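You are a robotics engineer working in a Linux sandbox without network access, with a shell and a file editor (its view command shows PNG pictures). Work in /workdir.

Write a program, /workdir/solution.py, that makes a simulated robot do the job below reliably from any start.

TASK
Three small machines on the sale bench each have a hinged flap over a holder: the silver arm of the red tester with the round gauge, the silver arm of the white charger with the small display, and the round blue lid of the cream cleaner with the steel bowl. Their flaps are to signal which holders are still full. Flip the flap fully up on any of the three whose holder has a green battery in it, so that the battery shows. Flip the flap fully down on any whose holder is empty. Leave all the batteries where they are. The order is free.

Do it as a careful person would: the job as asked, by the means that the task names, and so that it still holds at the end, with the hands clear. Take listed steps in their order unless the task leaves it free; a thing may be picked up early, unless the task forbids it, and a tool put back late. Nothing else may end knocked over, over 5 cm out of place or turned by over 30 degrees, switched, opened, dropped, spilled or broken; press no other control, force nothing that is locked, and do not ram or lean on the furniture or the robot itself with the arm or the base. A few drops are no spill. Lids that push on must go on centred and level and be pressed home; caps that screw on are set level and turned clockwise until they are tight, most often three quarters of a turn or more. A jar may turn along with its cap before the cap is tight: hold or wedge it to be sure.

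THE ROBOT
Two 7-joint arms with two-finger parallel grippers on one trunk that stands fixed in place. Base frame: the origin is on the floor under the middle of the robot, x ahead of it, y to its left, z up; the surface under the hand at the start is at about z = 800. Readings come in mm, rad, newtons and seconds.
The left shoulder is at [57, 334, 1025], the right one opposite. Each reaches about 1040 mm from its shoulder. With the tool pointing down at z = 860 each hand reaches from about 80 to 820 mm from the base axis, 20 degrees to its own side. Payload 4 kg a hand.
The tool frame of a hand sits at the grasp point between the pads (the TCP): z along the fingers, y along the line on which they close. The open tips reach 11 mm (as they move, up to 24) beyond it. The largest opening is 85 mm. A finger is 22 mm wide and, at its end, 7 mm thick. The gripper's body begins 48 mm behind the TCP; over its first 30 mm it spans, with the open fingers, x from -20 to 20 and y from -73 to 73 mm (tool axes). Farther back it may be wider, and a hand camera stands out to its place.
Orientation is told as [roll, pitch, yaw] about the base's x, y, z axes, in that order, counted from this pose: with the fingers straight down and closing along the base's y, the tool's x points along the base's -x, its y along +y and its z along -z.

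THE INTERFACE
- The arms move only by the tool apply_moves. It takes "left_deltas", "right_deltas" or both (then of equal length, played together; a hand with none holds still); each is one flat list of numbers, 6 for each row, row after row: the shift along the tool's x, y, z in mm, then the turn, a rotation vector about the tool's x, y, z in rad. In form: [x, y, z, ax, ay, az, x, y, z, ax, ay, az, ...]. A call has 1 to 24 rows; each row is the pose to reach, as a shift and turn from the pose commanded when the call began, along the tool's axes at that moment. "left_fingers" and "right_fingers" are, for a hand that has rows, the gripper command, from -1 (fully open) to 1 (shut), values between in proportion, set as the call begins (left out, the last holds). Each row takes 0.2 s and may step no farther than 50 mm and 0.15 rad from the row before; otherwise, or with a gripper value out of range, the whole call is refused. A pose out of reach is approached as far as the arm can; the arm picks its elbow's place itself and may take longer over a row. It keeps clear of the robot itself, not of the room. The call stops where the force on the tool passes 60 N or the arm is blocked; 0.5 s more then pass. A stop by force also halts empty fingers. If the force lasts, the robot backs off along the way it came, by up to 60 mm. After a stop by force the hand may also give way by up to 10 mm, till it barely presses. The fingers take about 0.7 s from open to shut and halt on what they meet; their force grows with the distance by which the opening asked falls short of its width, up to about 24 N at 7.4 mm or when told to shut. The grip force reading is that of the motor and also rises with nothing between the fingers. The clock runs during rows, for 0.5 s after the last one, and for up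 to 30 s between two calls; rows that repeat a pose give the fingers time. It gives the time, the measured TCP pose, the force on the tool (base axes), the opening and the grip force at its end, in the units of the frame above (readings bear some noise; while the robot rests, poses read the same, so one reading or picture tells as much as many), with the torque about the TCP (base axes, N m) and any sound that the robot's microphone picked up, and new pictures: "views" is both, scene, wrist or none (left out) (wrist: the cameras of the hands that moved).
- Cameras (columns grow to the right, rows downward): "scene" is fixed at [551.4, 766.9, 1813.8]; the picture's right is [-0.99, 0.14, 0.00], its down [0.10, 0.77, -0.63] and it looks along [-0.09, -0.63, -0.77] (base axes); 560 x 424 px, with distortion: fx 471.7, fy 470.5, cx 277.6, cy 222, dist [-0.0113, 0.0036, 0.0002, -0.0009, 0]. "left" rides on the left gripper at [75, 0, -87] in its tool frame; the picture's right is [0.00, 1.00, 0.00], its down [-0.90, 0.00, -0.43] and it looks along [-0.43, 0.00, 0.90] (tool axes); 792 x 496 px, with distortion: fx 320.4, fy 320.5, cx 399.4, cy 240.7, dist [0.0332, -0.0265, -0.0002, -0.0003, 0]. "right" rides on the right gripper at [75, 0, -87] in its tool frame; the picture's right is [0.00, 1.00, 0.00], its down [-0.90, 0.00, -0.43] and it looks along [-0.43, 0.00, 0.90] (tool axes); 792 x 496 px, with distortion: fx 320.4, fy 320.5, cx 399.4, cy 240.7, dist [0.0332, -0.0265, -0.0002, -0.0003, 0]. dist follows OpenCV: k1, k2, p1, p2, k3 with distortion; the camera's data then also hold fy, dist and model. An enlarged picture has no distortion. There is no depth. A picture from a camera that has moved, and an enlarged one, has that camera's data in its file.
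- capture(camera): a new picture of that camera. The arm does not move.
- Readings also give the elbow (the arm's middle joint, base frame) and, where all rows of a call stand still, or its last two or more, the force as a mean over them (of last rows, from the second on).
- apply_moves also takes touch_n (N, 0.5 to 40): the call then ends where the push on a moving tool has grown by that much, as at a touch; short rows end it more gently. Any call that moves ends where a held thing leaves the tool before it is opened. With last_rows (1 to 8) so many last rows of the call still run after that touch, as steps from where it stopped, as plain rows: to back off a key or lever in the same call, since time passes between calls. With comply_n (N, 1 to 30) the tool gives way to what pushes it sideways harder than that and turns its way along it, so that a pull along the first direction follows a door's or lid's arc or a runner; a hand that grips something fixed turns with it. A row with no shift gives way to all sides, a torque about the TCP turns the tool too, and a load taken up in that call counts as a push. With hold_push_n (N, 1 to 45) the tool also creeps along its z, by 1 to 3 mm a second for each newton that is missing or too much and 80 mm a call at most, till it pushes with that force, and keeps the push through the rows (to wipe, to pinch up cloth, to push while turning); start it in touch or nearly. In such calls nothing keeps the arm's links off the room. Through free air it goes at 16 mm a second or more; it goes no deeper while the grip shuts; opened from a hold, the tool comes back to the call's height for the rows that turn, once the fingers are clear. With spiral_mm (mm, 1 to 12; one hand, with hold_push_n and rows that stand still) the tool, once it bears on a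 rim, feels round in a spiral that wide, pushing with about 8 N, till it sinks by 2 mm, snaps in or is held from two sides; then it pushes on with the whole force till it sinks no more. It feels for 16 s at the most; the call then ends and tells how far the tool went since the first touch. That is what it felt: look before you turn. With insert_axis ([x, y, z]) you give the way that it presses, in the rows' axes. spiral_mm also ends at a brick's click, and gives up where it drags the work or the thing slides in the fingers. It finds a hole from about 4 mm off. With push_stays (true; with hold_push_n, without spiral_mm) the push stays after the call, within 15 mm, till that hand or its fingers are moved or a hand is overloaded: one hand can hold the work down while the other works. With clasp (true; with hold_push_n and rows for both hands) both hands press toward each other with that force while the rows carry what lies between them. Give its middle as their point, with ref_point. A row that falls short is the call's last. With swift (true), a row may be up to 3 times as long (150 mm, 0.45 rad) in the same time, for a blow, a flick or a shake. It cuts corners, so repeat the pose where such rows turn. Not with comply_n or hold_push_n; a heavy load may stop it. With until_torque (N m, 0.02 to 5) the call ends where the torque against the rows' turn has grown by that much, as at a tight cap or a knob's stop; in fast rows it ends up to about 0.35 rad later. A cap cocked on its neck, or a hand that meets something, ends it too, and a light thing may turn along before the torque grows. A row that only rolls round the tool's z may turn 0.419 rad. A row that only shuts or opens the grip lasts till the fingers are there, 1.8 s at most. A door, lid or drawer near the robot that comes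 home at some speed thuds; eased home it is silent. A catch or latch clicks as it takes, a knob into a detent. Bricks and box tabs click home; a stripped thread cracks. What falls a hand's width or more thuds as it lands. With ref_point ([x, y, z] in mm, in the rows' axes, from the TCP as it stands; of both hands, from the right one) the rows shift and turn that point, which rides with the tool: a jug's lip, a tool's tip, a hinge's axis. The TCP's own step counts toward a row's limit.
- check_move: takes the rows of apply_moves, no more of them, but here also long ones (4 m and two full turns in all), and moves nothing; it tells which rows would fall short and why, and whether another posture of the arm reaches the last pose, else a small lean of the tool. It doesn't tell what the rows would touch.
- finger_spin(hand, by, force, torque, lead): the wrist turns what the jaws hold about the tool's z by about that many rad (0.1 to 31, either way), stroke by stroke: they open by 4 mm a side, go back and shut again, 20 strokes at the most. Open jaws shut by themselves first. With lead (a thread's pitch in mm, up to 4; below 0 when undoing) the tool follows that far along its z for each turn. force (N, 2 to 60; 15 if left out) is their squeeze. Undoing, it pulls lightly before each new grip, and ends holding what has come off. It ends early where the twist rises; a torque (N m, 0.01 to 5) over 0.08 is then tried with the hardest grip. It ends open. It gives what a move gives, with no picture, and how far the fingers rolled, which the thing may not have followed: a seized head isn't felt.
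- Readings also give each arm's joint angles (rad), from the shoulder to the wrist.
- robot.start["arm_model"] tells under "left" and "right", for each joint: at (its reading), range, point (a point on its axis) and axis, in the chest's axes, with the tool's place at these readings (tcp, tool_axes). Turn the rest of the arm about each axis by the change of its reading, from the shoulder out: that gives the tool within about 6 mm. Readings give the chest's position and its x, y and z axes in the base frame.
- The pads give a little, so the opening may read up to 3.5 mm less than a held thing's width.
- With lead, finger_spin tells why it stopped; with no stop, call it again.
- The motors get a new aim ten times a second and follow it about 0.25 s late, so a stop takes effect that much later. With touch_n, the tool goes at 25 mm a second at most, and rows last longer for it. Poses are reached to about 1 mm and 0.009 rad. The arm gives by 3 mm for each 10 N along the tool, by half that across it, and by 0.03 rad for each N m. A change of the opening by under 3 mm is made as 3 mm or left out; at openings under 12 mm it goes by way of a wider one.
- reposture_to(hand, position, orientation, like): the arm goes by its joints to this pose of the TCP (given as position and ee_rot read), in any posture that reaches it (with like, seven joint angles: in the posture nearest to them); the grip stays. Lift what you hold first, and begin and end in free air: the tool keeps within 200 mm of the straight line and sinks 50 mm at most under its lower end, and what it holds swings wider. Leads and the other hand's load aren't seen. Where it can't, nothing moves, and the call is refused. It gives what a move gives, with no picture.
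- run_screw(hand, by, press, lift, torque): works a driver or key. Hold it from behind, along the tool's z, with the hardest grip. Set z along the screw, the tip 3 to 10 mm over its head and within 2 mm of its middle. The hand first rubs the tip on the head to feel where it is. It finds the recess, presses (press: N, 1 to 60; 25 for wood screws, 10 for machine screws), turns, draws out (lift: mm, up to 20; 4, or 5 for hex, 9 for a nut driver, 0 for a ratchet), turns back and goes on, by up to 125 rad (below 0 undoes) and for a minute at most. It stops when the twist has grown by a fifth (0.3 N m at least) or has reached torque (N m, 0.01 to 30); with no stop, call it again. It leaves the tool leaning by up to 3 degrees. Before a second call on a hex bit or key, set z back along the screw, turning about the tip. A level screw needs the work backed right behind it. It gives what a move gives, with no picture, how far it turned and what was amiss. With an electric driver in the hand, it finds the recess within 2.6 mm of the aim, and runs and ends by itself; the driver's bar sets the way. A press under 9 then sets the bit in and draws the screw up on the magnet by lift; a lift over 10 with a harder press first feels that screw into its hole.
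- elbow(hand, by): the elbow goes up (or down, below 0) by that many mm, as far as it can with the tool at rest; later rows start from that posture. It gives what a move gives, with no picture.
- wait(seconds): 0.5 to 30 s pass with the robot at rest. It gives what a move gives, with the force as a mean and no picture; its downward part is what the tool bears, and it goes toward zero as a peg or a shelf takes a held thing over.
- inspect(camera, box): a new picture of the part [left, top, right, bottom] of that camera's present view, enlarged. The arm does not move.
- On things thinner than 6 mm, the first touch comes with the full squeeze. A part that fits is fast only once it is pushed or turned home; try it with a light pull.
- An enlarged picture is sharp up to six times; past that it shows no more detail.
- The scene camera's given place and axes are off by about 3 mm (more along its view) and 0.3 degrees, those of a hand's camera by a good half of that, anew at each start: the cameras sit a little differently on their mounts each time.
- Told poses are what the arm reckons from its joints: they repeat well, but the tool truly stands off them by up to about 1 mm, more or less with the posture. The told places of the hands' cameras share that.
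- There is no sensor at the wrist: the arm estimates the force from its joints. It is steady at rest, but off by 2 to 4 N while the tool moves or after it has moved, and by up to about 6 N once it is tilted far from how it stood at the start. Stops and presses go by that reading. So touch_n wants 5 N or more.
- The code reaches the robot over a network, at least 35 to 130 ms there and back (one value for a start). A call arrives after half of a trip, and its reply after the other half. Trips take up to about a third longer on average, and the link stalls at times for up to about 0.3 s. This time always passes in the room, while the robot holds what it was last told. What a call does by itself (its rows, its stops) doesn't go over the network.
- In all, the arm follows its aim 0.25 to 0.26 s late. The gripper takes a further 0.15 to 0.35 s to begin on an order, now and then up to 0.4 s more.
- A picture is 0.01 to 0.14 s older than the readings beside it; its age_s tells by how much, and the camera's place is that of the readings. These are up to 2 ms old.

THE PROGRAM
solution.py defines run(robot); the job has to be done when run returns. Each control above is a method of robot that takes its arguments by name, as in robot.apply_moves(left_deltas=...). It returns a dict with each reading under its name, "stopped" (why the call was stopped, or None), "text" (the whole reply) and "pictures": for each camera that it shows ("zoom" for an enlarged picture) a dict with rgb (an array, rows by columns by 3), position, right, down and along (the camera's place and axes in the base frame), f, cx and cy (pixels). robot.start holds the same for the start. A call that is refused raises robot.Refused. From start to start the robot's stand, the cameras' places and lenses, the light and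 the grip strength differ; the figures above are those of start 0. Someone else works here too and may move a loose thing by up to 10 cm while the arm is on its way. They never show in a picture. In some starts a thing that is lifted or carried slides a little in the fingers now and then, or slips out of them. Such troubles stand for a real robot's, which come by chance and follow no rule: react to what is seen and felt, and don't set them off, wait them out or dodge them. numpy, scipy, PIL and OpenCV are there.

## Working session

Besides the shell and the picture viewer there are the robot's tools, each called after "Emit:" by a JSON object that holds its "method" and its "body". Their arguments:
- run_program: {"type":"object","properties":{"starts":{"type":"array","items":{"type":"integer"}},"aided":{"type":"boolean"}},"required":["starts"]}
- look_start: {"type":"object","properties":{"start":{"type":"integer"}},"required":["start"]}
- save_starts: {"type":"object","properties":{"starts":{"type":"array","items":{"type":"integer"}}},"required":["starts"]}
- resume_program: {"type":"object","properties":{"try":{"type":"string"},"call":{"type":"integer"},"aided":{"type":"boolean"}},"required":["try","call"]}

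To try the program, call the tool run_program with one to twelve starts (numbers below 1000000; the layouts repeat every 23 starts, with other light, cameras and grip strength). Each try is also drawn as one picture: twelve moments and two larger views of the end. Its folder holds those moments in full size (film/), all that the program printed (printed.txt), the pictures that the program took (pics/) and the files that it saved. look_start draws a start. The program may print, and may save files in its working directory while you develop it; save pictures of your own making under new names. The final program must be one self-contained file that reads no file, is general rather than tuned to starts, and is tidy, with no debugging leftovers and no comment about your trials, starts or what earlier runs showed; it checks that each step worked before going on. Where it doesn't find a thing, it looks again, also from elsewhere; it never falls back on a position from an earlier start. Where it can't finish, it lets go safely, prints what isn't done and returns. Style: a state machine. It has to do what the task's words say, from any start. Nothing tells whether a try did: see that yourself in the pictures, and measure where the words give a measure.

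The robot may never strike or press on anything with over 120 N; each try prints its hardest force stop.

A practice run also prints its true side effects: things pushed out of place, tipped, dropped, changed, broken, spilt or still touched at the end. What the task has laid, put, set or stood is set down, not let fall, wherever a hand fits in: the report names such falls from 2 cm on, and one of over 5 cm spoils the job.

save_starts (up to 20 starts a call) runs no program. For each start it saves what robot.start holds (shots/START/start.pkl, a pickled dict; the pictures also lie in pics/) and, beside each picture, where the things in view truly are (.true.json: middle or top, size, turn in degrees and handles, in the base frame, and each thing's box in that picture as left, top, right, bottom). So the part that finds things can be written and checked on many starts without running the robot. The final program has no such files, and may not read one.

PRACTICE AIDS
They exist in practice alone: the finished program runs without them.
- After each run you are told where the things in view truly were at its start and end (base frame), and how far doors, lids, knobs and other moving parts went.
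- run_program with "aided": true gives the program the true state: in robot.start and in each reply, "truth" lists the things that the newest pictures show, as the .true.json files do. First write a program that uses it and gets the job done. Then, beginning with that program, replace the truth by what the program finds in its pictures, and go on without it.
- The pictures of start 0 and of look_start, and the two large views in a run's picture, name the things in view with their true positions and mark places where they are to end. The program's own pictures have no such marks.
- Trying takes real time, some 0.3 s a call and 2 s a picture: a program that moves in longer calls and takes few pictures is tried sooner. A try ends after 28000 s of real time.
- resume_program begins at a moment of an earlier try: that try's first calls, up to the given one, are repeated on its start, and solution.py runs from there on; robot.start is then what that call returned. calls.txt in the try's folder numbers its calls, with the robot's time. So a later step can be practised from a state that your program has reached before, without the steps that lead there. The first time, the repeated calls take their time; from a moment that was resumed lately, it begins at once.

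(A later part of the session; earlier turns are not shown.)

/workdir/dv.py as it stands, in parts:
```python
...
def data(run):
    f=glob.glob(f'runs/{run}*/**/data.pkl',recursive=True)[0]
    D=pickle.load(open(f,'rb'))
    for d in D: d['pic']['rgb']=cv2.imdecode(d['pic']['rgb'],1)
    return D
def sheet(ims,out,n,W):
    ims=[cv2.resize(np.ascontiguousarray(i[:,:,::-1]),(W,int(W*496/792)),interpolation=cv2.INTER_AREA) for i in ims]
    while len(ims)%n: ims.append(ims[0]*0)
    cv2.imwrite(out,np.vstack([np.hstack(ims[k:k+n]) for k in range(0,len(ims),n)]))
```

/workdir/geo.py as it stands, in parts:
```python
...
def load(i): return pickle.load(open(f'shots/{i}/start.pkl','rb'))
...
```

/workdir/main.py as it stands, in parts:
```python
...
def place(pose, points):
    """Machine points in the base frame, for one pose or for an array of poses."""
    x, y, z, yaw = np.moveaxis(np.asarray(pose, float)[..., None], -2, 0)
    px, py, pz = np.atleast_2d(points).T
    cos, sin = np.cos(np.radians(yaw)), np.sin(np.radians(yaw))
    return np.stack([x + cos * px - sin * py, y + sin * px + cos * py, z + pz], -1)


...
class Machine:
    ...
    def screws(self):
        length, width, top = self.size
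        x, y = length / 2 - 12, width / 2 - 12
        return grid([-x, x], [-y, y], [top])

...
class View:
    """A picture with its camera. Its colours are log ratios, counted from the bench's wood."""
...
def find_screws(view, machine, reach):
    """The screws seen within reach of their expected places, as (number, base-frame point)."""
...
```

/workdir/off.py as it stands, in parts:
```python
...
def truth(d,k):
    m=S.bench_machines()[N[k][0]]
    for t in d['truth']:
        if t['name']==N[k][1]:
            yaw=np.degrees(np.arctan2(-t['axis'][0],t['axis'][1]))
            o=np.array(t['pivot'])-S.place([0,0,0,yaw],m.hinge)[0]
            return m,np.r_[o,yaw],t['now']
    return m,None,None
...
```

```bash
cd /workdir && cat lib0.py coll_base.py off.py dv.py geo.py; ls runs shots | head -80
```

```text
import numpy as np, pickle
from scipy.spatial.transform import Rotation as Rot
R0=np.diag([-1.,1,-1])
def ori(tilt,yaw=0,roll=0):
    return Rot.from_euler('z',yaw,degrees=True).as_matrix()@Rot.from_euler('y',-tilt,degrees=True).as_matrix()@R0@Rot.from_euler('z',roll,degrees=True).as_matrix()
class Arm:
    def __init__(s,robot,side):
        s.robot=robot;s.side=side;s.take(robot.start)
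    def take(s,r):
        s.r=r;s.p=np.array(r[s.side+'_position'],float)
        s.R=Rot.from_euler('xyz',r[s.side+'_ee_rot']).as_matrix()@R0
    def rows(s,poses,step=40,turn=0.13):
        out=[];p,R=s.p,s.R
        for q,Q in poses:
            q=np.array(q,float);w=Rot.from_matrix(R.T@Q).as_rotvec()
            n=max(1,int(np.ceil(max(np.linalg.norm(q-p)/step,np.linalg.norm(w)/turn))))
            for k in range(1,n+1): out.append((p+(q-p)*k/n,R@Rot.from_rotvec(w*k/n).as_matrix()))
            p,R=q,Q
        return out
    def flat(s,rows):
        f=[]
        for q,Q in rows: f+=list(s.R.T@(q-s.p))+list(Rot.from_matrix(s.R.T@Q).as_rotvec())
        return [float(v) for v in f]
    def go(s,poses,step=40,turn=0.13,fingers=None,views=None,**kw):
        rows=s.rows(poses,step,turn)
        while rows:
            part,rows=rows[:20],rows[20:]
            a={s.side+'_deltas':s.flat(part),**kw}
            if fingers is not None: a[s.side+'_fingers']=fingers
            if views and not rows: a['views']=views
            s.take(s.robot.apply_moves(**a));mp=s.p
            for l in s.r['text'].split('\n'):
                if l.startswith('heard'): print('   ',l)
            if s.r['stopped']: break
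            s.p,s.R=part[-1]
        s.log=f"{s.side[0]} t {s.r['t']} err {np.round(mp-np.array(poses[-1][0]),1)} F {s.r[s.side+'_ft_force']} open {s.r[s.side+'_opening']} {s.r['stopped'] or ''}"
        if s.r['stopped']: print(s.log)
        return s.r
import cv2
def proj(p,X):
    X=(np.atleast_2d(X)-np.array(p['position']))@np.array([p['right'],p['down'],p['along']]).T
    Km=np.array([[p['f'],0,p['cx']],[0,p.get('fy',p['f']),p['cy']],[0,0,1.]])
    return cv2.projectPoints(X.astype(float),np.zeros(3),np.zeros(3),Km,np.array(p.get('dist',np.zeros(5)),float))[0][:,0]
def zoom(robot,cam,p,lo,hi):
    c=np.array([[a,b,d] for a in (lo[0],hi[0]) for b in (lo[1],hi[1]) for d in (lo[2],hi[2])],float)
    uv=proj(p,c);H,W=p['rgb'].shape[:2]
    box=[int(max(0,uv[:,0].min())),int(max(0,uv[:,1].min())),int(min(W,uv[:,0].max())),int(min(H,uv[:,1].max()))]
    r=robot.inspect(camera=cam,box=box);print(box,r['text'],r['pictures']['zoom']['rgb'].shape);return r
import numpy as np, pickle
from scipy.spatial.transform import Rotation as Rot
R0=np.diag([-1.,1,-1])
def ori(tilt,yaw=0,roll=0):
    return Rot.from_euler('z',yaw,degrees=True).as_matrix()@Rot.from_euler('y',-tilt,degrees=True).as_matrix()@R0@Rot.from_euler('z',roll,degrees=True).as_matrix()
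class Arm:
    def __init__(s,robot,side):
        s.robot=robot;s.side=side;s.take(robot.start)
    def take(s,r):
        s.r=r;s.p=np.array(r[s.side+'_position'],float)
        s.R=Rot.from_euler('xyz',r[s.side+'_ee_rot']).as_matrix()@R0
    def rows(s,poses,step=40,turn=0.13):
        out=[];p,R=s.p,s.R
        for q,Q in poses:
            q=np.array(q,float);w=Rot.from_matrix(R.T@Q).as_rotvec()
            n=max(1,int(np.ceil(max(np.linalg.norm(q-p)/step,np.linalg.norm(w)/turn))))
            for k in range(1,n+1): out.append((p+(q-p)*k/n,R@Rot.from_rotvec(w*k/n).as_matrix()))
            p,R=q,Q
        return out
    def flat(s,rows):
        f=[]
        for q,Q in rows: f+=list(s.R.T@(q-s.p))+list(Rot.from_matrix(s.R.T@Q).as_rotvec())
        return [float(v) for v in f]
    def go(s,poses,step=40,turn=0.13,fingers=None,views=None,**kw):
        rows=s.rows(poses,step,turn)
        while rows:
            part,rows=rows[:20],rows[20:]
            a={s.side+'_deltas':s.flat(part),**kw}
            if fingers is not None: a[s.side+'_fingers']=fingers
            if views and not rows: a['views']=views
            s.take(s.robot.apply_moves(**a));mp=s.p
            for l in s.r['text'].split('\n'):
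                if l.startswith('heard'): print('   ',l)
            if s.r['stopped']: break
            s.p,s.R=part[-1]
        s.log=f"{s.side[0]} t {s.r['t']} err {np.round(mp-np.array(poses[-1][0]),1)} F {s.r[s.side+'_ft_force']} open {s.r[s.side+'_opening']} {s.r['stopped'] or ''}"
        if s.r['stopped']: print(s.log)
        return s.r
import cv2
def proj(p,X):
    X=(np.atleast_2d(X)-np.array(p['position']))@np.array([p['right'],p['down'],p['along']]).T
    Km=np.array([[p['f'],0,p['cx']],[0,p.get('fy',p['f']),p['cy']],[0,0,1.]])
    return cv2.projectPoints(X.astype(float),np.zeros(3),np.zeros(3),Km,np.array(p.get('dist',np.zeros(5)),float))[0][:,0]
def zoom(robot,cam,p,lo,hi):
    c=np.array([[a,b,d] for a in (lo[0],hi[0]) for b in (lo[1],hi[1]) for d in (lo[2],hi[2])],float)
    uv=proj(p,c);H,W=p['rgb'].shape[:2]
    box=[int(max(0,uv[:,0].min())),int(max(0,uv[:,1].min())),int(min(W,uv[:,0].max())),int(min(H,uv[:,1].max()))]
    r=robot.inspect(camera=cam,box=box);print(box,r['text'],r['pictures']['zoom']['rgb'].shape);return r
M={'tester':dict(n='battery tester contact arm',piv=(46,-30,96),rad=62,depth=13,w=32,tilt=25,view=(-115,350),aim=40,lo=(-60,-75,0),hi=(65,75,185)),
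'charger':dict(n='charger contact arm',piv=(46,-30,108),rad=62,depth=13,w=32,tilt=30,view=(-115,360),aim=40,lo=(-60,-75,0),hi=(65,75,195)),
'cleaner':dict(n='jewelry cleaner lid',piv=(77,0,103),rad=138,depth=20,w=41,tilt=48,view=(-160,420),aim=45,lo=(-80,-75,0),hi=(105,75,235))}
DATA=[]
def tr(r,name):
    for t in r.get('truth',[]):
        if t['name']==name: return t
def show(A,tag,name):
    t=tr(A.r,name);print(tag,t and (t['now'],t['pivot'],t['axis'][0]),A.log);return t
def keep(kind,k,p,r):
    p=dict(p);p['rgb']=cv2.imencode('.png',p['rgb'])[1]
    DATA.append(dict(kind=kind,m=k,pic=p,truth=r.get('truth')))
def views(robot,A,k,org):
    m=M[k]
    for dy in (-100,100):
        Q=ori(m['aim'],0,180);cam=org+[m['view'][0],dy+m['piv'][1]*.5,m['view'][1]]
        r=A.go([(cam-Q@[75,0,-87],Q)],fingers=-1,views='wrist');p=r['pictures'][A.side];keep('wide',k,p,r)
        c=np.array([[a,b,d] for a in (m['lo'][0],m['hi'][0]) for b in (-75,75) for d in (0,m['hi'][2])],float)
        c=c[~((c[:,0]<0)&(c[:,2]>0))];uv=proj(p,org+np.vstack([c,[m['lo'][0],m['piv'][1],m['piv'][2]+10]]))
        box=[int(max(0,uv[:,0].min())),int(max(0,uv[:,1].min())),int(min(792,uv[:,0].max())),int(min(496,uv[:,1].max()))]
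        z=robot.inspect(camera=A.side,box=box);keep('zoom',k,z['pictures']['zoom'],r)
def flip(robot,A,k,t,a1):
    m=M[k];name=m['n'];piv=np.array(t['pivot'],float);a0=t['now']
    def pose(a,back=0):
        Q=ori(m['tilt'],0,180)
        return piv+m['rad']*np.array([-np.cos(np.radians(a)),0,np.sin(np.radians(a))])-Q[:,2]*(m['depth']+back),Q
    pre=1-2*(m['w']+16)/85
    r=A.go([pose(a0,60)],fingers=pre,views='wrist');keep('hover',k,r['pictures'][A.side],r)
    A.go([pose(a0)],step=15,touch_n=10)
    A.go([pose(a0)]*4,fingers=1,views='scene');show(A,'grip',name)
    mid=a1-np.sign(a1-a0)*8
    A.go([pose(a) for a in np.linspace(a0,mid,int(abs(mid-a0)/4)+2)[1:]],views='scene',touch_n=25);show(A,mid,name)
    A.go([pose(a) for a in np.linspace(mid,a1,13)[1:]],views='scene',touch_n=25);show(A,a1,name)
    A.go([pose(a1)]*4,fingers=pre)
    r=A.go([pose(a1,60)],step=20,views='wrist');keep('hover',k,r['pictures'][A.side],r);return show(A,'away',name)

def carry(A,src,dst,tilt,lift=110,turn=0):
    Q=ori(tilt,0,180);src=np.array(src,float)-Q[:,2]*10;dst=np.array(dst,float)-Q[:,2]*10;up=np.array([0,0,lift])
    A.go([(src+up-[20,0,0],Q)],fingers=-0.2);A.go([(src-Q[:,2]*40,Q),(src,Q)],step=15);A.go([(src,Q)]*4,fingers=1);print('grip',A.log)
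    z=max(src[2],dst[2])+lift;Q2=ori(tilt+turn,0,180)
    A.go([(src+[0,0,40],Q),([src[0]-20,src[1],z],Q),([dst[0]-20,dst[1],z],Q2),(dst+[0,0,40],Q2)],step=20);A.go([(dst,Q2)],step=5,touch_n=8);print('put',A.log)
    A.go([(A.p,Q2)]*4,fingers=-0.2);A.go([(A.p-Q2[:,2]*80,Q2)],step=20)
def survey(A,s):
    r=A.go([([450,100*s,1190],ori(40,0,180))],fingers=-1,views='wrist');keep('survey',None,r['pictures'][A.side],r)
def park(A,s): A.go([([330,350*s,1200],ori(20,0,180))])
import sys,time
from dv import *
import main as S
np.set_printoptions(precision=1,suppress=True,linewidth=200)
N={'cleaner':(0,'jewelry cleaner lid'),'charger':(1,'charger contact arm'),'tester':(2,'battery tester contact arm')}
def truth(d,k):
    m=S.bench_machines()[N[k][0]]
    for t in d['truth']:
        if t['name']==N[k][1]:
            yaw=np.degrees(np.arctan2(-t['axis'][0],t['axis'][1]))
            o=np.array(t['pivot'])-S.place([0,0,0,yaw],m.hinge)[0]
            return m,np.r_[o,yaw],t['now']
    return m,None,None
if __name__=='__main__':
  for run in sys.argv[1:]:
    D=data(run)
    for i,d in enumerate(D):
        if d['kind']=='survey':
            v=S.View(d['pic']);o=[]
            for k in N:
                m,tp,a=truth(d,k);p,s=S.locate(v,m)
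                o.append(f'{k} {p-tp if tp is not None and p is not None else p} {s:.2f}')
            print(run,'survey',*o)
        if d['kind']=='wide' and sum(e['kind']=='wide' for e in D[:i])%2==0:
            m,tp,a=truth(d,d['m']);W=[S.View(D[i+j]['pic']) for j in (0,2)];Z=[S.View(D[i+j+1]['pic'],w.wood) for j,w in zip((0,2),W)]
            t=time.time();L=[S.locate(w,m) for w in W];m.pose=(L[0][0]+L[1][0])/2
            txt=f"{d['m']:8s} coarse {L[0][0]-tp} {L[0][1]:.2f} {L[1][0]-tp} {L[1][1]:.2f} scr {[''.join(str(n) for n,_ in S.find_screws(z,m,12)) for z in Z]}"
            try:
                m.pose=S.fit_pose(Z,m);an=S.flap_angle(Z,m);A,C=m.debug
                he=S.place(m.pose,m.hinge)[0]-S.place(tp,m.hinge)[0]
                print(txt,'hinge',he,f'yaw {m.pose[3]-tp[3]:.1f} ang {an} true {a} c {C.max():.2f} 2nd {C[abs(A-an)>8].max():.2f} bat',[round(S.battery_area(z,m)) for z in Z],f'{time.time()-t:.1f}s')
            except S.StepFailed as e: print(txt,'FAIL',e)
        if d['kind']=='hover' and 0:
            m,tp,a=truth(d,d['m']);m.pose=tp
            if tp is not None: print('    hover',d['m'],a,[(n,round(float(np.linalg.norm(p-S.place(tp,m.screws())[n])),1)) for n,p in S.find_screws(S.View(d['pic']),m,6)])
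import pickle,cv2,numpy as np,glob
def data(run):
    f=glob.glob(f'runs/{run}*/**/data.pkl',recursive=True)[0]
    D=pickle.load(open(f,'rb'))
    for d in D: d['pic']['rgb']=cv2.imdecode(d['pic']['rgb'],1)
    return D
def sheet(ims,out,n,W):
    ims=[cv2.resize(np.ascontiguousarray(i[:,:,::-1]),(W,int(W*496/792)),interpolation=cv2.INTER_AREA) for i in ims]
    while len(ims)%n: ims.append(ims[0]*0)
    cv2.imwrite(out,np.vstack([np.hstack(ims[k:k+n]) for k in range(0,len(ims),n)]))
import pickle,json,cv2,numpy as np
def load(i): return pickle.load(open(f'shots/{i}/start.pkl','rb'))
def K(p): return np.array([[p['f'],0,p['cx']],[0,p.get('fy',p['f']),p['cy']],[0,0,1.]])
def D(p): return np.array(p.get('dist',np.zeros(5)) if p.get('dist') is not None else np.zeros(5),float)
def Rc(p): return np.array([p['right'],p['down'],p['along']],float)
def ray(p,uv):
    n=cv2.undistortPoints(np.array([[uv]],float),K(p),D(p))[0,0]
    d=Rc(p).T@np.array([n[0],n[1],1]); return np.array(p['position'],float),d/np.linalg.norm(d)
def proj(p,X):
    X=(np.atleast_2d(X)-np.array(p['position']))@Rc(p).T
    return cv2.projectPoints(X.astype(float),np.zeros(3),np.zeros(3),K(p),D(p))[0][:,0]
def tri(rays):
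    A=np.zeros((3,3));b=np.zeros(3)
    for o,d in rays:
        M=np.eye(3)-np.outer(d,d);A+=M;b+=M@o
    x=np.linalg.solve(A,b)
    return x,[round(float(np.linalg.norm(np.cross(x-o,d))),1) for o,d in rays]
def onplane(p,uv,ax,val):
    o,d=ray(p,uv); return o+d*(val-o[ax])/d[ax]
def loadpic(path):
    p=json.load(open(path[:-4]+'.json')); p['rgb']=cv2.imread(path)[:,:,::-1].copy(); return p
runs:
003_start0
004_start0
005_start0
006_start0
007_start0
008_start1
009_start3
010_start2

shots:
0
1
10
11
12
13
14
15
16
17
18
19
2
20
21
22
3
4
5
6
7
8
9
```

```bash
cd /workdir && cat solution.py | tail -40; python3 off.py 008 009 010
```

```text
def flip(robot,A,k,t,a1):
    m=M[k];name=m['n'];piv=np.array(t['pivot'],float);a0=t['now']
    def pose(a,back=0):
        Q=ori(m['tilt'],0,180)
        return piv+m['rad']*np.array([-np.cos(np.radians(a)),0,np.sin(np.radians(a))])-Q[:,2]*(m['depth']+back),Q
    pre=1-2*(m['w']+16)/85
    r=A.go([pose(a0,60)],fingers=pre,views='wrist');keep('hover',k,r['pictures'][A.side],r)
    A.go([pose(a0)],step=15,touch_n=10)
    A.go([pose(a0)]*4,fingers=1,views='scene');show(A,'grip',name)
    mid=a1-np.sign(a1-a0)*8
    A.go([pose(a) for a in np.linspace(a0,mid,int(abs(mid-a0)/4)+2)[1:]],views='scene',touch_n=25);show(A,mid,name)
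    A.go([pose(a) for a in np.linspace(mid,a1,13)[1:]],views='scene',touch_n=25);show(A,a1,name)
    A.go([pose(a1)]*4,fingers=pre)
    r=A.go([pose(a1,60)],step=20,views='wrist');keep('hover',k,r['pictures'][A.side],r);return show(A,'away',name)

def carry(A,src,dst,tilt,lift=110,turn=0):
    Q=ori(tilt,0,180);src=np.array(src,float)-Q[:,2]*10;dst=np.array(dst,float)-Q[:,2]*10;up=np.array([0,0,lift])
    A.go([(src+up-[20,0,0],Q)],fingers=-0.2);A.go([(src-Q[:,2]*40,Q),(src,Q)],step=15);A.go([(src,Q)]*4,fingers=1);print('grip',A.log)
    z=max(src[2],dst[2])+lift;Q2=ori(tilt+turn,0,180)
    A.go([(src+[0,0,40],Q),([src[0]-20,src[1],z],Q),([dst[0]-20,dst[1],z],Q2),(dst+[0,0,40],Q2)],step=20);A.go([(dst,Q2)],step=5,touch_n=8);print('put',A.log)
    A.go([(A.p,Q2)]*4,fingers=-0.2);A.go([(A.p-Q2[:,2]*80,Q2)],step=20)
def survey(A,s):
    r=A.go([([450,100*s,1190],ori(40,0,180))],fingers=-1,views='wrist');keep('survey',None,r['pictures'][A.side],r)
def park(A,s): A.go([([330,350*s,1200],ori(20,0,180))])
def run(robot):
    R=Arm(robot,'right');L=Arm(robot,'left')
    T={k:tr(robot.start,M[k]['n']) for k in M};O={k:np.array(T[k]['pivot'])-M[k]['piv'] for k in M}
    def do(A,k,a):
        T[k]=flip(robot,A,k,T[k],a);views(robot,A,k,O[k])
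    try:
        for A,s in ((L,1),(R,-1)):
            A.go([([330,350*s,1200],ori(0,0,90)),([330,350*s,1200],ori(20,0,180))])
        survey(L,1);views(robot,L,'tester',O['tester'])
        carry(L,O['charger']+[-190,10,50],O['tester']+[5,-30,79],15,turn=0,lift=130) if 0 else None
        park(L,1);survey(R,-1);views(robot,R,'charger',O['charger']);do(R,'charger',102.5)
        carry(R,O['charger']+[5,-30,84],O['cleaner']+[15,0,100],45,turn=-40,lift=90)
        views(robot,R,'charger',O['charger']);views(robot,R,'cleaner',O['cleaner']);survey(R,-1);do(R,'charger',-2.5);do(R,'cleaner',-1);survey(R,-1);do(R,'cleaner',101);park(R,-1)
        survey(L,1);carry(L,O['charger']+[-190,10,48],O['tester']+[5,-30,77],28,lift=130)
        views(robot,L,'tester',O['tester']);survey(L,1);do(L,'tester',4);survey(L,1);do(L,'tester',102.5)
    finally: pickle.dump(DATA,open('data.pkl','wb'))
008 survey cleaner [  87.2 -287.9    0.     0.5] 0.52 charger [ 3.7 -1.3  0.  -1.3] 0.67 tester [ 8.2  2.   0.  -0.5] 0.72
cleaner  coarse [19.6 -4.6  0.  -0.8] 0.57 [  87.9 -290.9    0.    -0.4] 0.47 scr ['', ''] FAIL too few of its screws show
cleaner  coarse [18. -1.  0. -1.] 0.76 [  87.  -289.8    0.    -0.2] 0.52 scr ['', ''] FAIL too few of its screws show
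charger  coarse [9.5 0.5 0.  1.8] 0.58 [10. -4.  0.  0.] 0.49 scr ['0123', '013'] hinge [0.9 0.4 0.8] yaw -0.0 ang 4.5 true 4.1 c 0.42 2nd 0.12 bat [298, 370] 0.9s
charger  coarse [10.3  0.5  0.  -0.6] 0.64 [11.3 -3.5  0.  -1.6] 0.54 scr ['0123', '013'] hinge [1.2 0.3 0.8] yaw -0.3 ang 99.0 true 99.7 c 0.18 2nd 0.11 bat [402, 453] 0.9s
008 survey cleaner [27.5 -0.5  0.  -1. ] 0.73 charger [ 6.3 -2.   0.  -0.1] 0.73 tester [7.8 2.6 0.  0.9] 0.69
008 survey cleaner [  81.5 -228.8    0.     2.5] 0.42 charger [ 3.6  1.6  0.  -0.8] 0.64 tester [8.8 1.3 0.  2.4] 0.73
tester   coarse [6.  1.8 0.  0.8] 0.81 [7.  2.  0.  0.3] 0.68 scr ['012', '012'] hinge [0.2 1.2 0.6] yaw 0.0 ang 100.0 true 100.0 c 0.46 2nd 0.10 bat [0, 0] 0.4s
tester   coarse [7.1 2.5 0.  1.4] 0.81 [5.9 3.3 0.  0.2] 0.71 scr ['012', '01'] hinge [0.6 0.7 0.7] yaw -0.3 ang 0.0 true 0.0 c 0.22 2nd 0.11 bat [0, 0] 0.4s
008 survey cleaner [  83.3 -229.5    0.     1.5] 0.43 charger [ 2.3  1.1  0.  -3.2] 0.43 tester [9.4 1.9 0.  3.9] 0.75
009 survey cleaner [-0.7 -2.7  0.  -1.3] 0.63 charger [-1.5  1.   0.  -4. ] 0.71 tester [8.1 1.6 0.  1.1] 0.73
tester   coarse [6.  2.2 0.  0. ] 0.83 [ 7.5  1.2  0.  -1.2] 0.66 scr ['012', '012'] hinge [ 1.1  1.2 -0.6] yaw -0.1 ang 100.5 true 100.0 c 0.49 2nd 0.10 bat [0, 0] 0.4s
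charger  coarse [-0.2 -0.2  0.   1.2] 0.63 [ 5.   2.5  0.  -0.5] 0.53 scr ['0123', '013'] hinge [ 0.4  0.6 -0.7] yaw -0.1 ang 5.0 true 4.1 c 0.42 2nd 0.10 bat [284, 352] 1.0s
charger  coarse [-0.3  1.5  0.  -1. ] 0.66 [-2.3 -0.5  0.  -3.4] 0.63 scr ['0123', '013'] hinge [ 0.6  0.5 -0.6] yaw -0.4 ang 49.5 true 49.2 c 0.36 2nd 0.10 bat [387, 421] 1.0s
charger  coarse [-3.2  1.8  0.  -3.1] 0.67 [ 0.3  1.5  0.  -2.1] 0.58 scr ['0123', '0123'] hinge [ 0.6  0.5 -0.5] yaw -0.4 ang 98.5 true 98.8 c 0.32 2nd 0.10 bat [394, 417] 0.9s
charger  coarse [2.6 2.  0.  2.7] 0.84 [1.  0.5 0.  0.7] 0.74 scr ['0123', '013'] hinge [ 0.8  0.4 -0.1] yaw 0.2 ang 98.5 true 99.0 c 0.34 2nd 0.12 bat [803, 1137] 0.9s
tester   coarse [ 4.7  1.6  0.  -0.1] 0.82 [7.1 2.2 0.  0.6] 0.71 scr ['012', '012'] hinge [ 0.5  0.9 -0.7] yaw -0.3 ang 100.5 true 100.0 c 0.48 2nd 0.16 bat [0, 0] 0.4s
009 survey cleaner [21.7 -4.   0.   0.7] 0.53 charger [ 1.4 -1.1  0.  -1.1] 0.95 tester [7.1 0.3 0.  0.4] 0.77
tester   coarse [4.8 0.9 0.  0. ] 0.81 [7.8 1.  0.  1.1] 0.68 scr ['012', '012'] hinge [ 1.2  0.6 -0.7] yaw 0.2 ang 60.5 true 60.2 c 0.39 2nd 0.16 bat [0, 0] 0.4s
tester   coarse [5.2 1.7 0.  1.3] 0.80 [7.1 4.3 0.  0.1] 0.70 scr ['012', '01'] hinge [ 0.7  0.9 -0.8] yaw -0.2 ang 0.5 true 0.0 c 0.32 2nd 0.09 bat [0, 0] 0.4s
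charger  coarse [-2.4  0.8  0.   1. ] 0.76 [ 1.8  1.3  0.  -0.6] 0.74 scr ['0123', '0123'] hinge [-0.1  0.2 -0. ] yaw -0.1 ang 26.5 true 26.1 c 0.53 2nd 0.10 bat [590, 837] 1.0s
charger  coarse [ 0.7  3.5  0.  -1.4] 0.75 [ 1.5  2.6  0.  -0.7] 0.63 scr ['0123', '013'] hinge [-0.3  1.  -0.3] yaw -0.3 ang 10.5 true 10.0 c 0.53 2nd 0.11 bat [536, 637] 1.0s
009 survey cleaner [21. -4.  0.  1.] 0.52 charger [-0.6  0.3  0.  -3.4] 0.89 tester [6.4 2.6 0.  2.7] 0.79
009 survey cleaner [22.3  2.7  0.   0.7] 0.61 charger [ 0.2  4.6  0.  -0.5] 0.92 tester [2.8 6.3 0.  1.4] 0.82
cleaner  coarse [13.7 -1.3  0.  -1.3] 0.71 [13.  2.  0.  1.] 0.81 scr ['012', '013'] hinge [ 1.2 -1.   0.7] yaw -0.3 ang 100.5 true 100.0 c 0.44 2nd 0.24 bat [0, 0] 1.5s
cleaner  coarse [12.  0.  0.  0.] 0.64 [13.  1.  0.  1.] 0.68 scr ['01', '013'] hinge [ 0.6 -0.5  0.3] yaw -0.0 ang 100.5 true 100.0 c 0.47 2nd 0.19 bat [242, 153] 1.7s
009 survey cleaner [  85.  -283.6    0.     0.7] 0.50 charger [ 0.4  3.5  0.  -0.3] 0.92 tester [2.7 6.7 0.  0.2] 0.82
charger  coarse [2.1 3.8 0.  1.4] 0.78 [ 2.5  0.3  0.  -2.8] 0.61 scr ['0123', '013'] hinge [-1.9  0.8  3.5] yaw -0.2 ang 10.5 true 10.0 c 0.54 2nd 0.12 bat [546, 583] 1.0s
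cleaner  coarse [12.  0.  0.  0.] 0.61 [12.  2.  0.  1.] 0.67 scr ['012', '013'] hinge [0.4 1.9 0.5] yaw 0.4 ang 61.0 true 60.1 c 0.31 2nd 0.10 bat [233, 200] 1.9s
010 survey cleaner [  0.6 236.8   0.   -0.4] 0.51 charger [-5.7  5.6  0.  -0.7] 0.73 tester [4.2 2.5 0.  3.2] 0.71
tester   coarse [1.9 2.2 0.  1.2] 0.79 [5. 4. 0. 0.] 0.66 scr ['012', '012'] FAIL too few of its screws show
010 survey cleaner [-1.7  0.   0.   2. ] 0.65 charger [-3.  -4.9  0.  -0.9] 0.72 tester [ 3. -1.  0.  0.] 0.80
charger  coarse [-0.3 -4.   0.   0.3] 0.65 [ 1.  -3.2  0.  -2.4] 0.55 scr ['0123', '013'] hinge [-1.3 -2.6 -2.6] yaw -0.0 ang 5.0 true 4.1 c 0.42 2nd 0.12 bat [293, 366] 0.9s
charger  coarse [-0.2 -5.   0.  -1.8] 0.73 [-1.1 -3.   0.  -1.8] 0.62 scr ['0123', '0123'] hinge [-0.9 -2.8 -2.5] yaw -0.0 ang 99.5 true 99.8 c 0.30 2nd 0.09 bat [403, 450] 1.0s
charger  coarse [ 0.3 -3.4  0.  -0.1] 0.91 [ 4. -4.  0.  0.] 0.73 scr ['0123', '0123'] hinge [-1.6 -3.  -1.1] yaw 0.1 ang 99.0 true 99.8 c 0.30 2nd 0.09 bat [77, 103] 0.9s
cleaner  coarse [ 8.5 -4.5  0.  -2. ] 0.61 [ 9.  -0.3  0.   0.6] 0.57 scr ['012', '013'] hinge [-0.1 -1.5 -3.8] yaw 0.2 ang 101.0 true 100.0 c 0.44 2nd 0.18 bat [870, 824] 1.4s
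010 survey cleaner [20.  1.  0.  2.] 0.53 charger [-1.1 -2.7  0.   0.1] 1.00 tester [ 3. -2.  0.  0.] 0.83
charger  coarse [-5.  -3.5  0.  -2.5] 0.72 [-0.8 -4.8  0.  -2.8] 0.61 scr ['0123', '013'] hinge [-0.4 -3.2 -3.4] yaw -0.2 ang 0.0 true -0.0 c 0.36 2nd 0.13 bat [23, 24] 0.9s
cleaner  coarse [13.7 -7.   0.  -1.7] 0.77 [11.9 -1.7  0.   0.2] 0.73 scr ['0', '0'] FAIL too few of its screws show
010 survey cleaner [19.  -2.3  0.  -0.7] 0.75 charger [-2.2 -4.8  0.  -0.3] 0.71 tester [ 1.  -1.3  0.  -0.7] 0.83
cleaner  coarse [  79.6 -194.6    0.     2. ] 0.56 [ 7.3 -2.   0.  -0.3] 0.58 scr ['', ''] FAIL too few of its screws show
010 survey cleaner [ 72.8 -74.6   0.   34.8] 0.40 charger [-4.  6.  0. -4.] 0.73 tester [4.5 2.5 0.  2.2] 0.72
tester   coarse [5.1 5.1 0.  6.5] 0.66 [5.7 5.8 0.  2.8] 0.52 scr ['012', '01'] hinge [ 0.7  2.4 -6.5] yaw -0.0 ang 100.5 true 100.0 c 0.42 2nd 0.05 bat [370, 343] 0.4s
010 survey cleaner [ -0.4 236.4   0.    0. ] 0.50 charger [-3.1  5.6  0.  -0.5] 0.74 tester [7.2 4.3 0.  7.5] 0.73
tester   coarse [4.6 5.3 0.  5.4] 0.65 [6.7 1.4 0.  0.5] 0.49 scr ['012', '01'] hinge [ 0.4  1.7 -6.9] yaw -0.2 ang 5.5 true 4.2 c 0.34 2nd 0.09 bat [308, 280] 0.4s
010 survey cleaner [ -0.3 236.3   0.    0.7] 0.50 charger [-3.8  5.4  0.  -1.4] 0.75 tester [7.4 4.1 0.  7.6] 0.71
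tester   coarse [6.  3.9 0.  6.3] 0.66 [8.7 5.  0.  4. ] 0.54 scr ['01', '01'] hinge [ 1.6  3.5 -5.1] yaw 0.9 ang 98.5 true 99.0 c 0.41 2nd 0.05 bat [381, 349] 0.4s
```

View /workdir/start0/pics/000_scene.png

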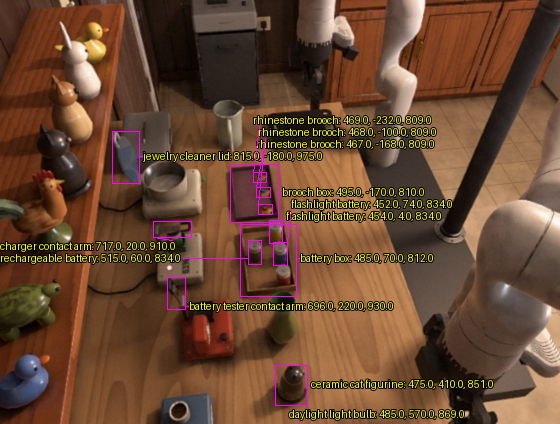

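```bash
cd /workdir && cat > t2.py <<'E'
from dv import *
ims=[]
for run in ('008','009','010'):
    D=data(run)
    s=[d for d in D if d['kind']=='survey'];w=[d for d in D if d['kind']=='wide' and d['m']=='cleaner']
    ims+= [s[0]['pic']['rgb'],w[1]['pic']['rgb']]
sheet(ims,'v/a.png',2,792)
E
python3 t2.py
```

```text
(no output)
```

View /workdir/v/a.png

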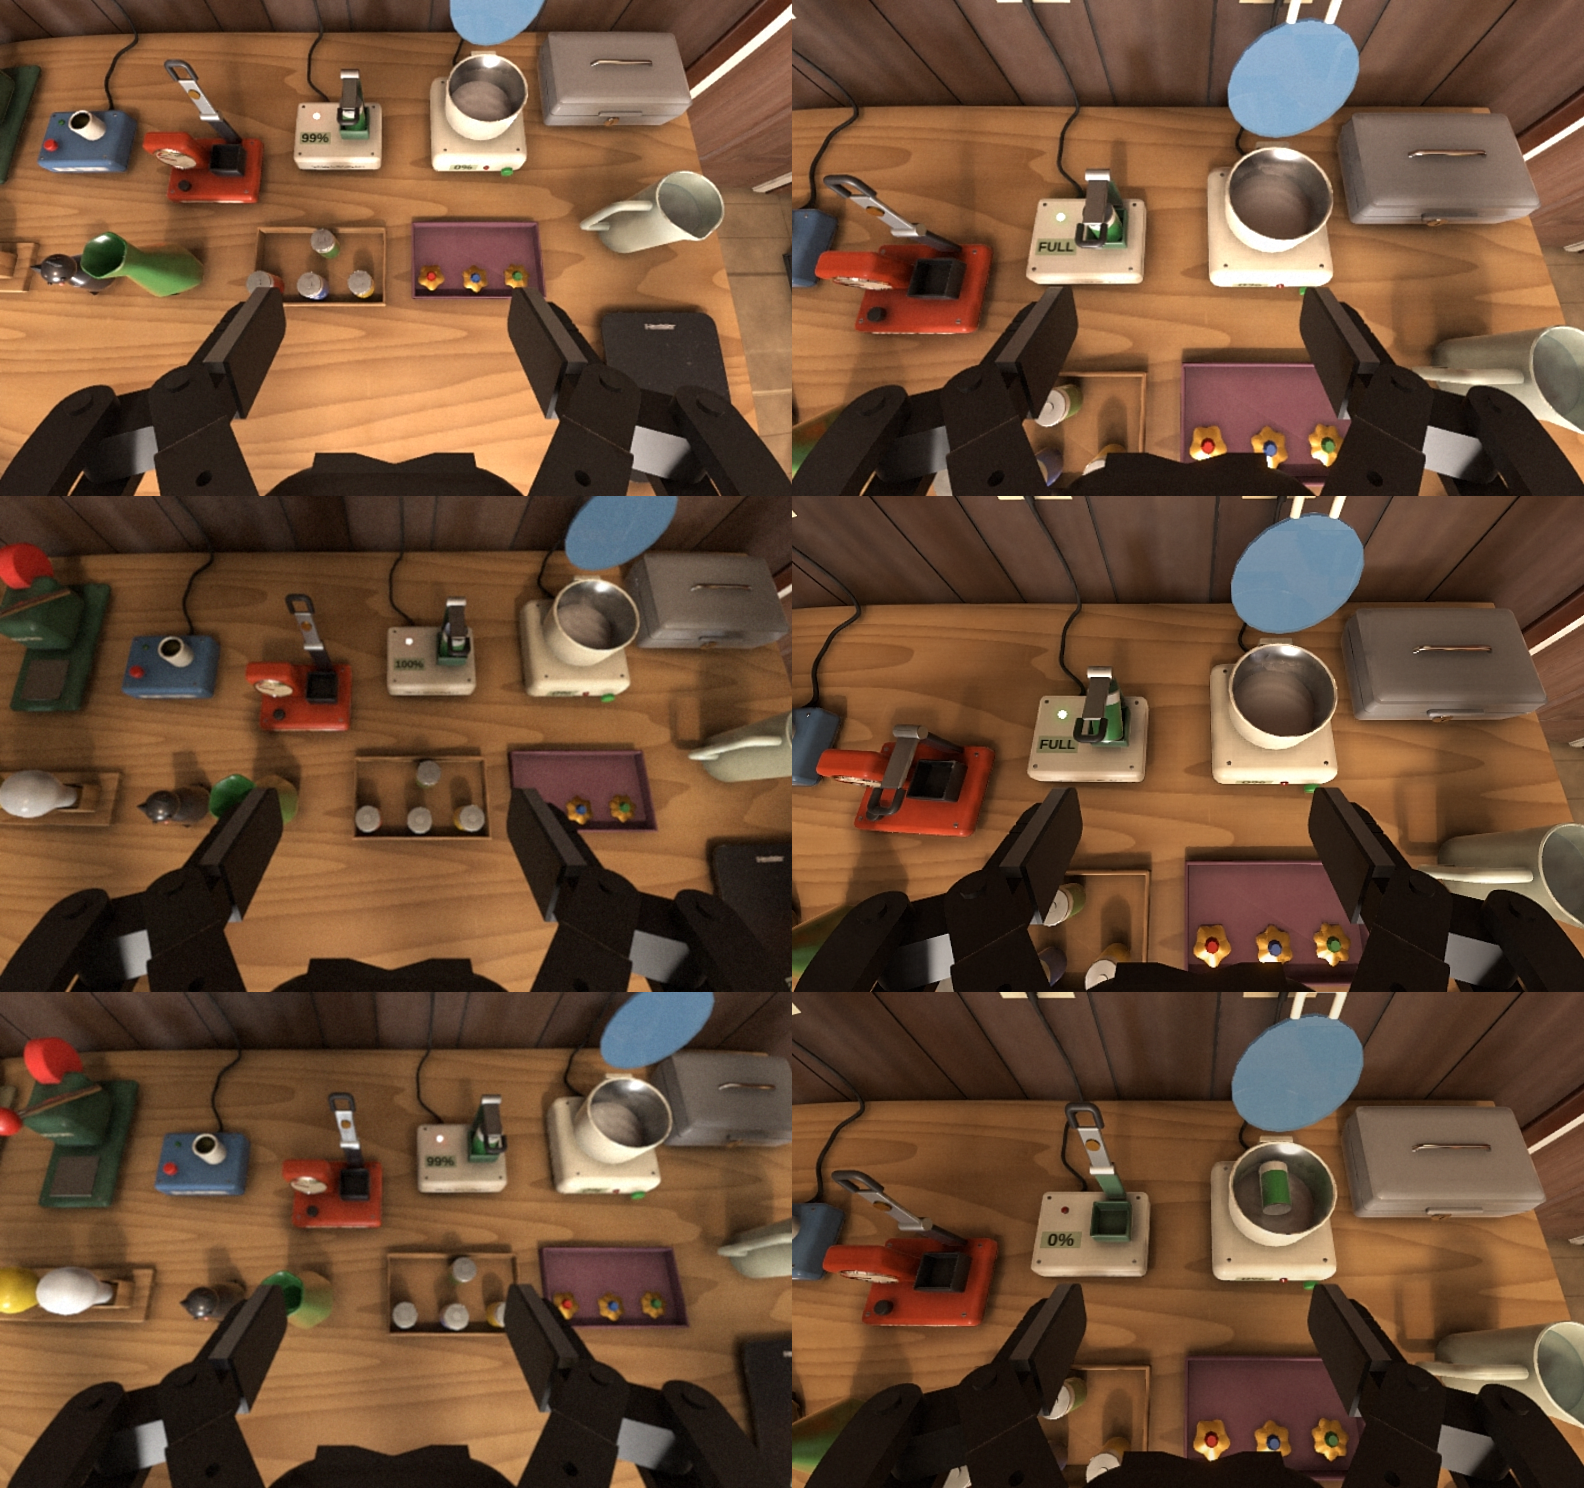

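```bash
cd /workdir && cat > t2.py <<'E'
import json,glob,pickle,numpy as np
for i in range(23):
    s=pickle.load(open(f'shots/{i}/start.pkl','rb'))
    f=sorted(glob.glob(f'shots/{i}/**/*scene*.true.json',recursive=True))[0]
    T=json.load(open(f))
    if i==0: print(type(T), T if not isinstance(T,list) else T[:2]); print(s.keys())
    T=T if isinstance(T,list) else T.get('things')
    print(i,[t.get('pivot') for t in T if 'pivot' in t], s['chest position'] if 'chest position' in s else '', s['pictures']['left']['f'], s['pictures']['right']['f'])
E
python3 t2.py
```

```text
<class 'dict'> {'time_s': 0.0, 'things': [{'name': 'battery tester contact arm', 'centre': [696.0, 220.0, 930.0], 'handles': [[705.0, 220.0, 978.0]], 'moves': 'turns', 'axis': [0.0, 1.0, 0.0], 'pivot': [691.0, 220.0, 896.0], 'now': 100.0, 'shut_open': [0.0, 100.0], 'box': [167, 277, 185, 309]}, {'name': 'jewelry cleaner lid', 'centre': [815.0, -180.0, 975.0], 'handles': [[829.0, -180.0, 1050.0]], 'moves': 'turns', 'axis': [0.0, 1.0, 0.0], 'pivot': [802.0, -180.0, 903.0], 'now': 100.0, 'shut_open': [0.0, 100.0], 'box': [112, 131, 139, 183]}, {'name': 'charger contact arm', 'centre': [717.0, 20.0, 910.0], 'handles': [[668.0, 20.0, 914.0]], 'moves': 'turns', 'axis': [0.0, 1.0, 0.0], 'pivot': [751.0, 20.0, 908.0], 'now': 4.1, 'shut_open': [0.0, 100.0], 'box': [153, 221, 191, 237]}, {'name': 'daylight light bulb', 'centre': [485.0, 570.0, 869.0], 'size': [60.0, 60.0, 107.0], 'yaw': 90.0, 'tilt': 0, 'foot_top_z': [816.0, 923.0], 'box': [289, 441, 311, 446]}, {'name': 'porch light bulb', 'centre': [485.0, 650.0, 869.0], 'size': [60.0, 60.0, 107.0], 'yaw': 90.0, 'tilt': 0, 'foot_top_z': [816.0, 923.0]}, {'name': 'flashlight battery', 'centre': [454.0, 4.0, 834.0], 'size': [33.0, 33.0, 61.0], 'yaw': -95.0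, 'tilt': 0, 'foot_top_z': [804.0, 865.0], 'box': [269, 220, 282, 243]}, {'name': 'rhinestone brooch', 'centre': [467.0, -168.0, 809.0], 'size': [37.0, 43.0, 11.0], 'yaw': -86.0, 'tilt': 0, 'foot_top_z': [804.0, 815.0], 'box': [256, 187, 270, 197]}, {'name': 'rhinestone brooch', 'centre': [468.0, -100.0, 809.0], 'size': [40.0, 40.0, 11.0], 'yaw': -86.0, 'tilt': 0, 'foot_top_z': [804.0, 815.0], 'box': [258, 204, 272, 214]}, {'name': 'rhinestone brooch', 'centre': [469.0, -232.0, 809.0], 'size': [41.0, 41.0, 11.0], 'yaw': -97.0, 'tilt': 0, 'foot_top_z': [804.0, 815.0], 'box': [253, 172, 266, 182]}, {'name': 'brooch box', 'centre': [495.0, -170.0, 810.0], 'size': [200.0, 120.0, 20.0], 'yaw': -90.0, 'tilt': 0, 'foot_top_z': [800.0, 820.0], 'box': [230, 164, 278, 222]}, {'name': 'frosted light bulb', 'centre': [485.0, 730.0, 869.0], 'size': [60.0, 60.0, 107.0], 'yaw': 90.0, 'tilt': 0, 'foot_top_z': [816.0, 923.0]}, {'name': 'flashlight battery', 'centre': [452.0, 74.0, 834.0], 'size': [33.0, 33.0, 61.0], 'yaw': -84.0, 'tilt': 0, 'foot_top_z': [804.0, 865.0], 'box': [273, 242, 287, 265]}, {'name': 'rechargeable battery', 'centre': [515.0, 60.0, 834.0], 'size': [33.0, 33.0, 61.0], 'yaw': 90.0, 'tilt': 0, 'foot_top_z': [804.0, 865.0], 'box': [248, 240, 261, 264]}, {'name': 'ceramic cat figurine', 'centre': [475.0, 410.0, 851.0], 'size': [57.0, 57.0, 103.0], 'yaw': -90.0, 'tilt': 0, 'foot_top_z': [800.0, 903.0], 'box': [275, 365, 307, 405]}, {'name': 'bulb holder block', 'centre': [485.0, 650.0, 820.0], 'size': [240.0, 80.0, 40.0], 'yaw': -90.0, 'tilt': 0, 'foot_top_z': [800.0, 840.0]}, {'name': 'battery box', 'centre': [485.0, 70.0, 812.0], 'size': [200.0, 120.0, 25.0], 'yaw': -90.0, 'tilt': 0, 'foot_top_z': [800.0, 825.0], 'box': [240, 224, 296, 296]}]}
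dict_keys(['stopped', 'text', 't', 'left_position', 'left_ee_rot', 'left_ft_force', 'left_wrist_torque', 'left_opening', 'left_finger_force', 'left_joint angles', 'left_elbow', 'right_position', 'right_ee_rot', 'right_ft_force', 'right_wrist_torque', 'right_opening', 'right_finger_force', 'right_joint angles', 'right_elbow', 'chest position', 'chest axes', 'pictures', 'arm_model'])
0 [[691.0, 220.0, 896.0], [802.0, -180.0, 903.0], [751.0, 20.0, 908.0]] [0.1, 0.1, 1024.7] 320.4 320.4
1 [[741.0, 170.0, 896.0], [852.0, -230.0, 903.0], [801.0, -30.0, 908.0]] [-0.0, -0.0, 1024.8] 320.4 320.4
2 [[691.0, 170.0, 896.0], [802.0, -230.0, 903.0], [751.0, -30.0, 908.0]] [0.1, 0.1, 1024.8] 320.4 320.4
3 [[691.0, 220.0, 896.0], [802.0, -180.0, 903.0], [751.0, 20.0, 908.0]] [0.0, -0.1, 1024.8] 320.4 320.4
4 [[741.0, 170.0, 896.0], [852.0, -230.0, 903.0], [801.0, -30.0, 908.0]] [0.1, 0.1, 1024.8] 320.4 320.4
5 [[691.0, 170.0, 896.0], [802.0, -230.0, 903.0], [751.0, -30.0, 908.0]] [0.2, -0.1, 1024.6] 320.4 320.4
6 [[691.0, 220.0, 896.0], [802.0, -180.0, 903.0], [751.0, 20.0, 908.0]] [0.1, 0.0, 1024.8] 320.4 320.4
7 [[741.0, 170.0, 896.0], [852.0, -230.0, 903.0], [801.0, -30.0, 908.0]] [-0.1, -0.1, 1024.8] 320.4 320.4
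8 [[691.0, 170.0, 896.0], [802.0, -230.0, 903.0], [751.0, -30.0, 908.0]] [0.0, 0.0, 1024.8] 320.4 320.4
9 [[691.0, 220.0, 896.0], [802.0, -180.0, 903.0], [751.0, 20.0, 908.0]] [-0.0, -0.1, 1024.7] 320.4 320.4
10 [[741.0, 170.0, 896.0], [852.0, -230.0, 903.0], [801.0, -30.0, 908.0]] [-0.0, -0.0, 1024.9] 320.4 320.4
11 [[691.0, 170.0, 896.0], [802.0, -230.0, 903.0], [751.0, -30.0, 908.0]] [0.1, 0.2, 1024.8] 320.4 320.4
12 [[691.0, 220.0, 896.0], [802.0, -180.0, 903.0], [751.0, 20.0, 908.0]] [0.1, -0.0, 1024.9] 320.4 320.4
13 [[741.0, 170.0, 896.0], [852.0, -230.0, 903.0], [801.0, -30.0, 908.0]] [0.1, 0.2, 1024.9] 320.4 320.4
14 [[691.0, 170.0, 896.0], [802.0, -230.0, 903.0], [751.0, -30.0, 908.0]] [0.2, -0.1, 1024.7] 320.4 320.4
15 [[691.0, 170.0, 896.0], [802.0, -230.0, 903.0], [751.0, -30.0, 908.0]] [-0.1, 0.0, 1024.8] 320.4 320.4
16 [[691.0, 170.0, 896.0], [802.0, -230.0, 903.0], [751.0, -30.0, 908.0], [805.0, 580.0, 869.0]] [0.1, 0.1, 1024.8] 320.4 320.4
17 [[691.0, 170.0, 896.0], [802.0, -230.0, 903.0], [751.0, -30.0, 908.0]] [0.0, 0.0, 1024.7] 320.4 320.4
18 [[691.0, 170.0, 896.0], [802.0, -230.0, 903.0], [751.0, -30.0, 908.0]] [-0.1, 0.0, 1024.8] 320.4 320.4
19 [[691.0, 170.0, 896.0], [802.0, -230.0, 903.0], [751.0, -30.0, 908.0]] [-0.1, 0.1, 1024.7] 320.4 320.4
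20 [[691.0, 170.0, 896.0], [802.0, -230.0, 903.0], [751.0, -30.0, 908.0]] [-0.2, -0.1, 1024.8] 320.4 320.4
21 [[691.0, 170.0, 896.0], [802.0, -230.0, 903.0], [751.0, -30.0, 908.0]] [-0.2, -0.1, 1024.8] 320.4 320.4
22 [[691.0, 170.0, 896.0], [802.0, -230.0, 903.0], [751.0, -30.0, 908.0]] [-0.1, 0.0, 1024.8] 320.4 320.4
```

```bash
cd /workdir && cat > cal.py <<'E'
import sys
from dv import *
import main as S
from off import truth,N
from scipy.optimize import least_squares
from scipy.spatial.transform import Rotation as Rot
np.set_printoptions(precision=2,suppress=True,linewidth=200)
for run in sys.argv[1:]:
    D=data(run);obs={}
    for i,d in enumerate(D):
        if d['kind'] in('wide',): wood=S.View(d['pic']).wood;f=round(d['pic']['f'],1)
        if d['kind'] in('zoom','hover'):
            v=S.View(d['pic'],wood if d['kind']=='zoom' else None)
            ff=f if d['kind']=='zoom' else round(d['pic']['f'],1)
            m,tp,a=truth(d,d['m'])
            if tp is None: continue
            m.pose=tp
            side='L' if 0 else ff
            for n,p in S.find_screws(v,m,8):
                X=S.place(tp,m.screws())[n]
                obs.setdefault(side,[]).append((v.axes@(X-v.position),v.axes@(p-v.position),d['kind'],d['m']))
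    for k,o in obs.items():
        X=np.array([a[0] for a in o]);P=np.array([a[1] for a in o])
        def res(q,usef):
            Y=Rot.from_rotvec(np.radians(q[3:6])).apply(X+q[:3])
            return np.r_[((Y[:,:2]/Y[:,2:]*(1+q[6]*usef/100)-P[:,:2]/P[:,2:])*Y[:,2:]).ravel(),q[:3]*.1,q[3:6]*1,q[6]*.1]
        for usef in (0,1):
            r=least_squares(res,np.zeros(7),args=(usef,),loss='soft_l1',f_scale=.5)
            e=np.linalg.norm(r.fun[:-7].reshape(-1,2),axis=1)
            print(run,k,len(o),sum(a[2]=='hover' for a in o),r.x,'med',np.median(e).round(2),'90%',np.percentile(e,90).round(2))
E
python3 cal.py 008 009 010
```

```text
008 320.4 52 14 [-1.65 -0.84  0.06  0.05  0.12  0.05  0.  ] med 0.67 90% 1.99
008 320.4 52 14 [-1.65 -0.38 -5.32  0.13  0.12  0.04 -1.67] med 0.69 90% 1.81
009 320.4 124 33 [-2.5  -1.69 -0.15 -0.21  0.27 -0.04  0.  ] med 0.64 90% 1.59
009 320.4 124 33 [-2.4  -1.58 -2.53 -0.19  0.26 -0.04 -0.72] med 0.63 90% 1.61
010 320.4 96 28 [-0.33 -1.4   1.79 -0.48  0.38 -0.09  0.  ] med 1.63 90% 3.9
010 320.4 96 28 [-0.03 -0.88 -7.95 -0.39  0.34 -0.09 -2.94] med 1.48 90% 3.95
```

```bash
cd /workdir && sed -i "s/side='L' if 0 else ff/side='L' if d['m']=='tester' or (d['m']=='charger' and run=='009') else 'R'/" cal.py && python3 cal.py 008 009 010
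```

```text
008 R 36 9 [-1.07 -0.97  0.46  0.07  0.06  0.02  0.  ] med 0.67 90% 1.74
008 R 36 9 [-1.23 -0.74 -7.24  0.12  0.09  0.02 -2.3 ] med 0.64 90% 2.0
008 L 16 5 [-1.95 -1.48 -0.58 -0.16  0.12  0.07  0.  ] med 0.31 90% 0.4
008 L 16 5 [-1.94 -1.42 -1.49 -0.15  0.12  0.07 -0.29] med 0.3 90% 0.38
009 L 103 30 [-2.45 -1.26  0.04 -0.14  0.25  0.    0.  ] med 0.63 90% 1.31
009 L 103 30 [-2.12 -0.9  -4.76 -0.07  0.2  -0.   -1.51] med 0.63 90% 1.32
009 R 21 3 [-0.1  -3.07 -0.49 -0.41 -0.04 -0.12  0.  ] med 1.16 90% 1.87
009 R 21 3 [-0.06 -3.03 -1.92 -0.41 -0.04 -0.12 -0.39] med 1.16 90% 1.86
010 L 33 12 [ 0.3  -2.19  5.35 -0.55 -0.34 -0.32  0.  ] med 0.73 90% 1.18
010 L 33 12 [ 0.44 -2.09  3.13 -0.53 -0.37 -0.32 -0.72] med 0.7 90% 1.19
010 R 63 16 [ 2.26 -0.69  1.92 -0.38  0.08  0.    0.  ] med 0.73 90% 2.22
010 R 63 16 [ 2.25 -0.53 -3.22 -0.35  0.08  0.   -1.55] med 0.81 90% 2.33
```

```bash
cd /workdir && cat > t2.py <<'E'
from dv import *
ims=[]
D=data('008')
z=[d['pic']['rgb'] for d in D if d['kind']=='zoom']
print([i.shape for i in z])
def fit(i,H=500): return cv2.resize(np.ascontiguousarray(i[:,:,::-1]),(int(i.shape[1]*H/i.shape[0]),H),interpolation=cv2.INTER_AREA)
rows=[np.hstack([fit(i) for i in z[k:k+4]]) for k in (0,4,8)]
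W=max(r.shape[1] for r in rows)
cv2.imwrite('v/a.png',np.vstack([np.pad(r,((0,0),(0,W-r.shape[1]),(0,0))) for r in rows]))
sheet([d['pic']['rgb'] for d in D if d['kind']=='hover'],'v/b.png',2,700)
E
python3 t2.py
```

```text
[(498, 792, 3), (498, 792, 3), (498, 792, 3), (498, 792, 3), (498, 792, 3), (498, 792, 3), (498, 792, 3), (498, 792, 3), (498, 792, 3), (498, 792, 3), (498, 792, 3), (498, 792, 3)]
```

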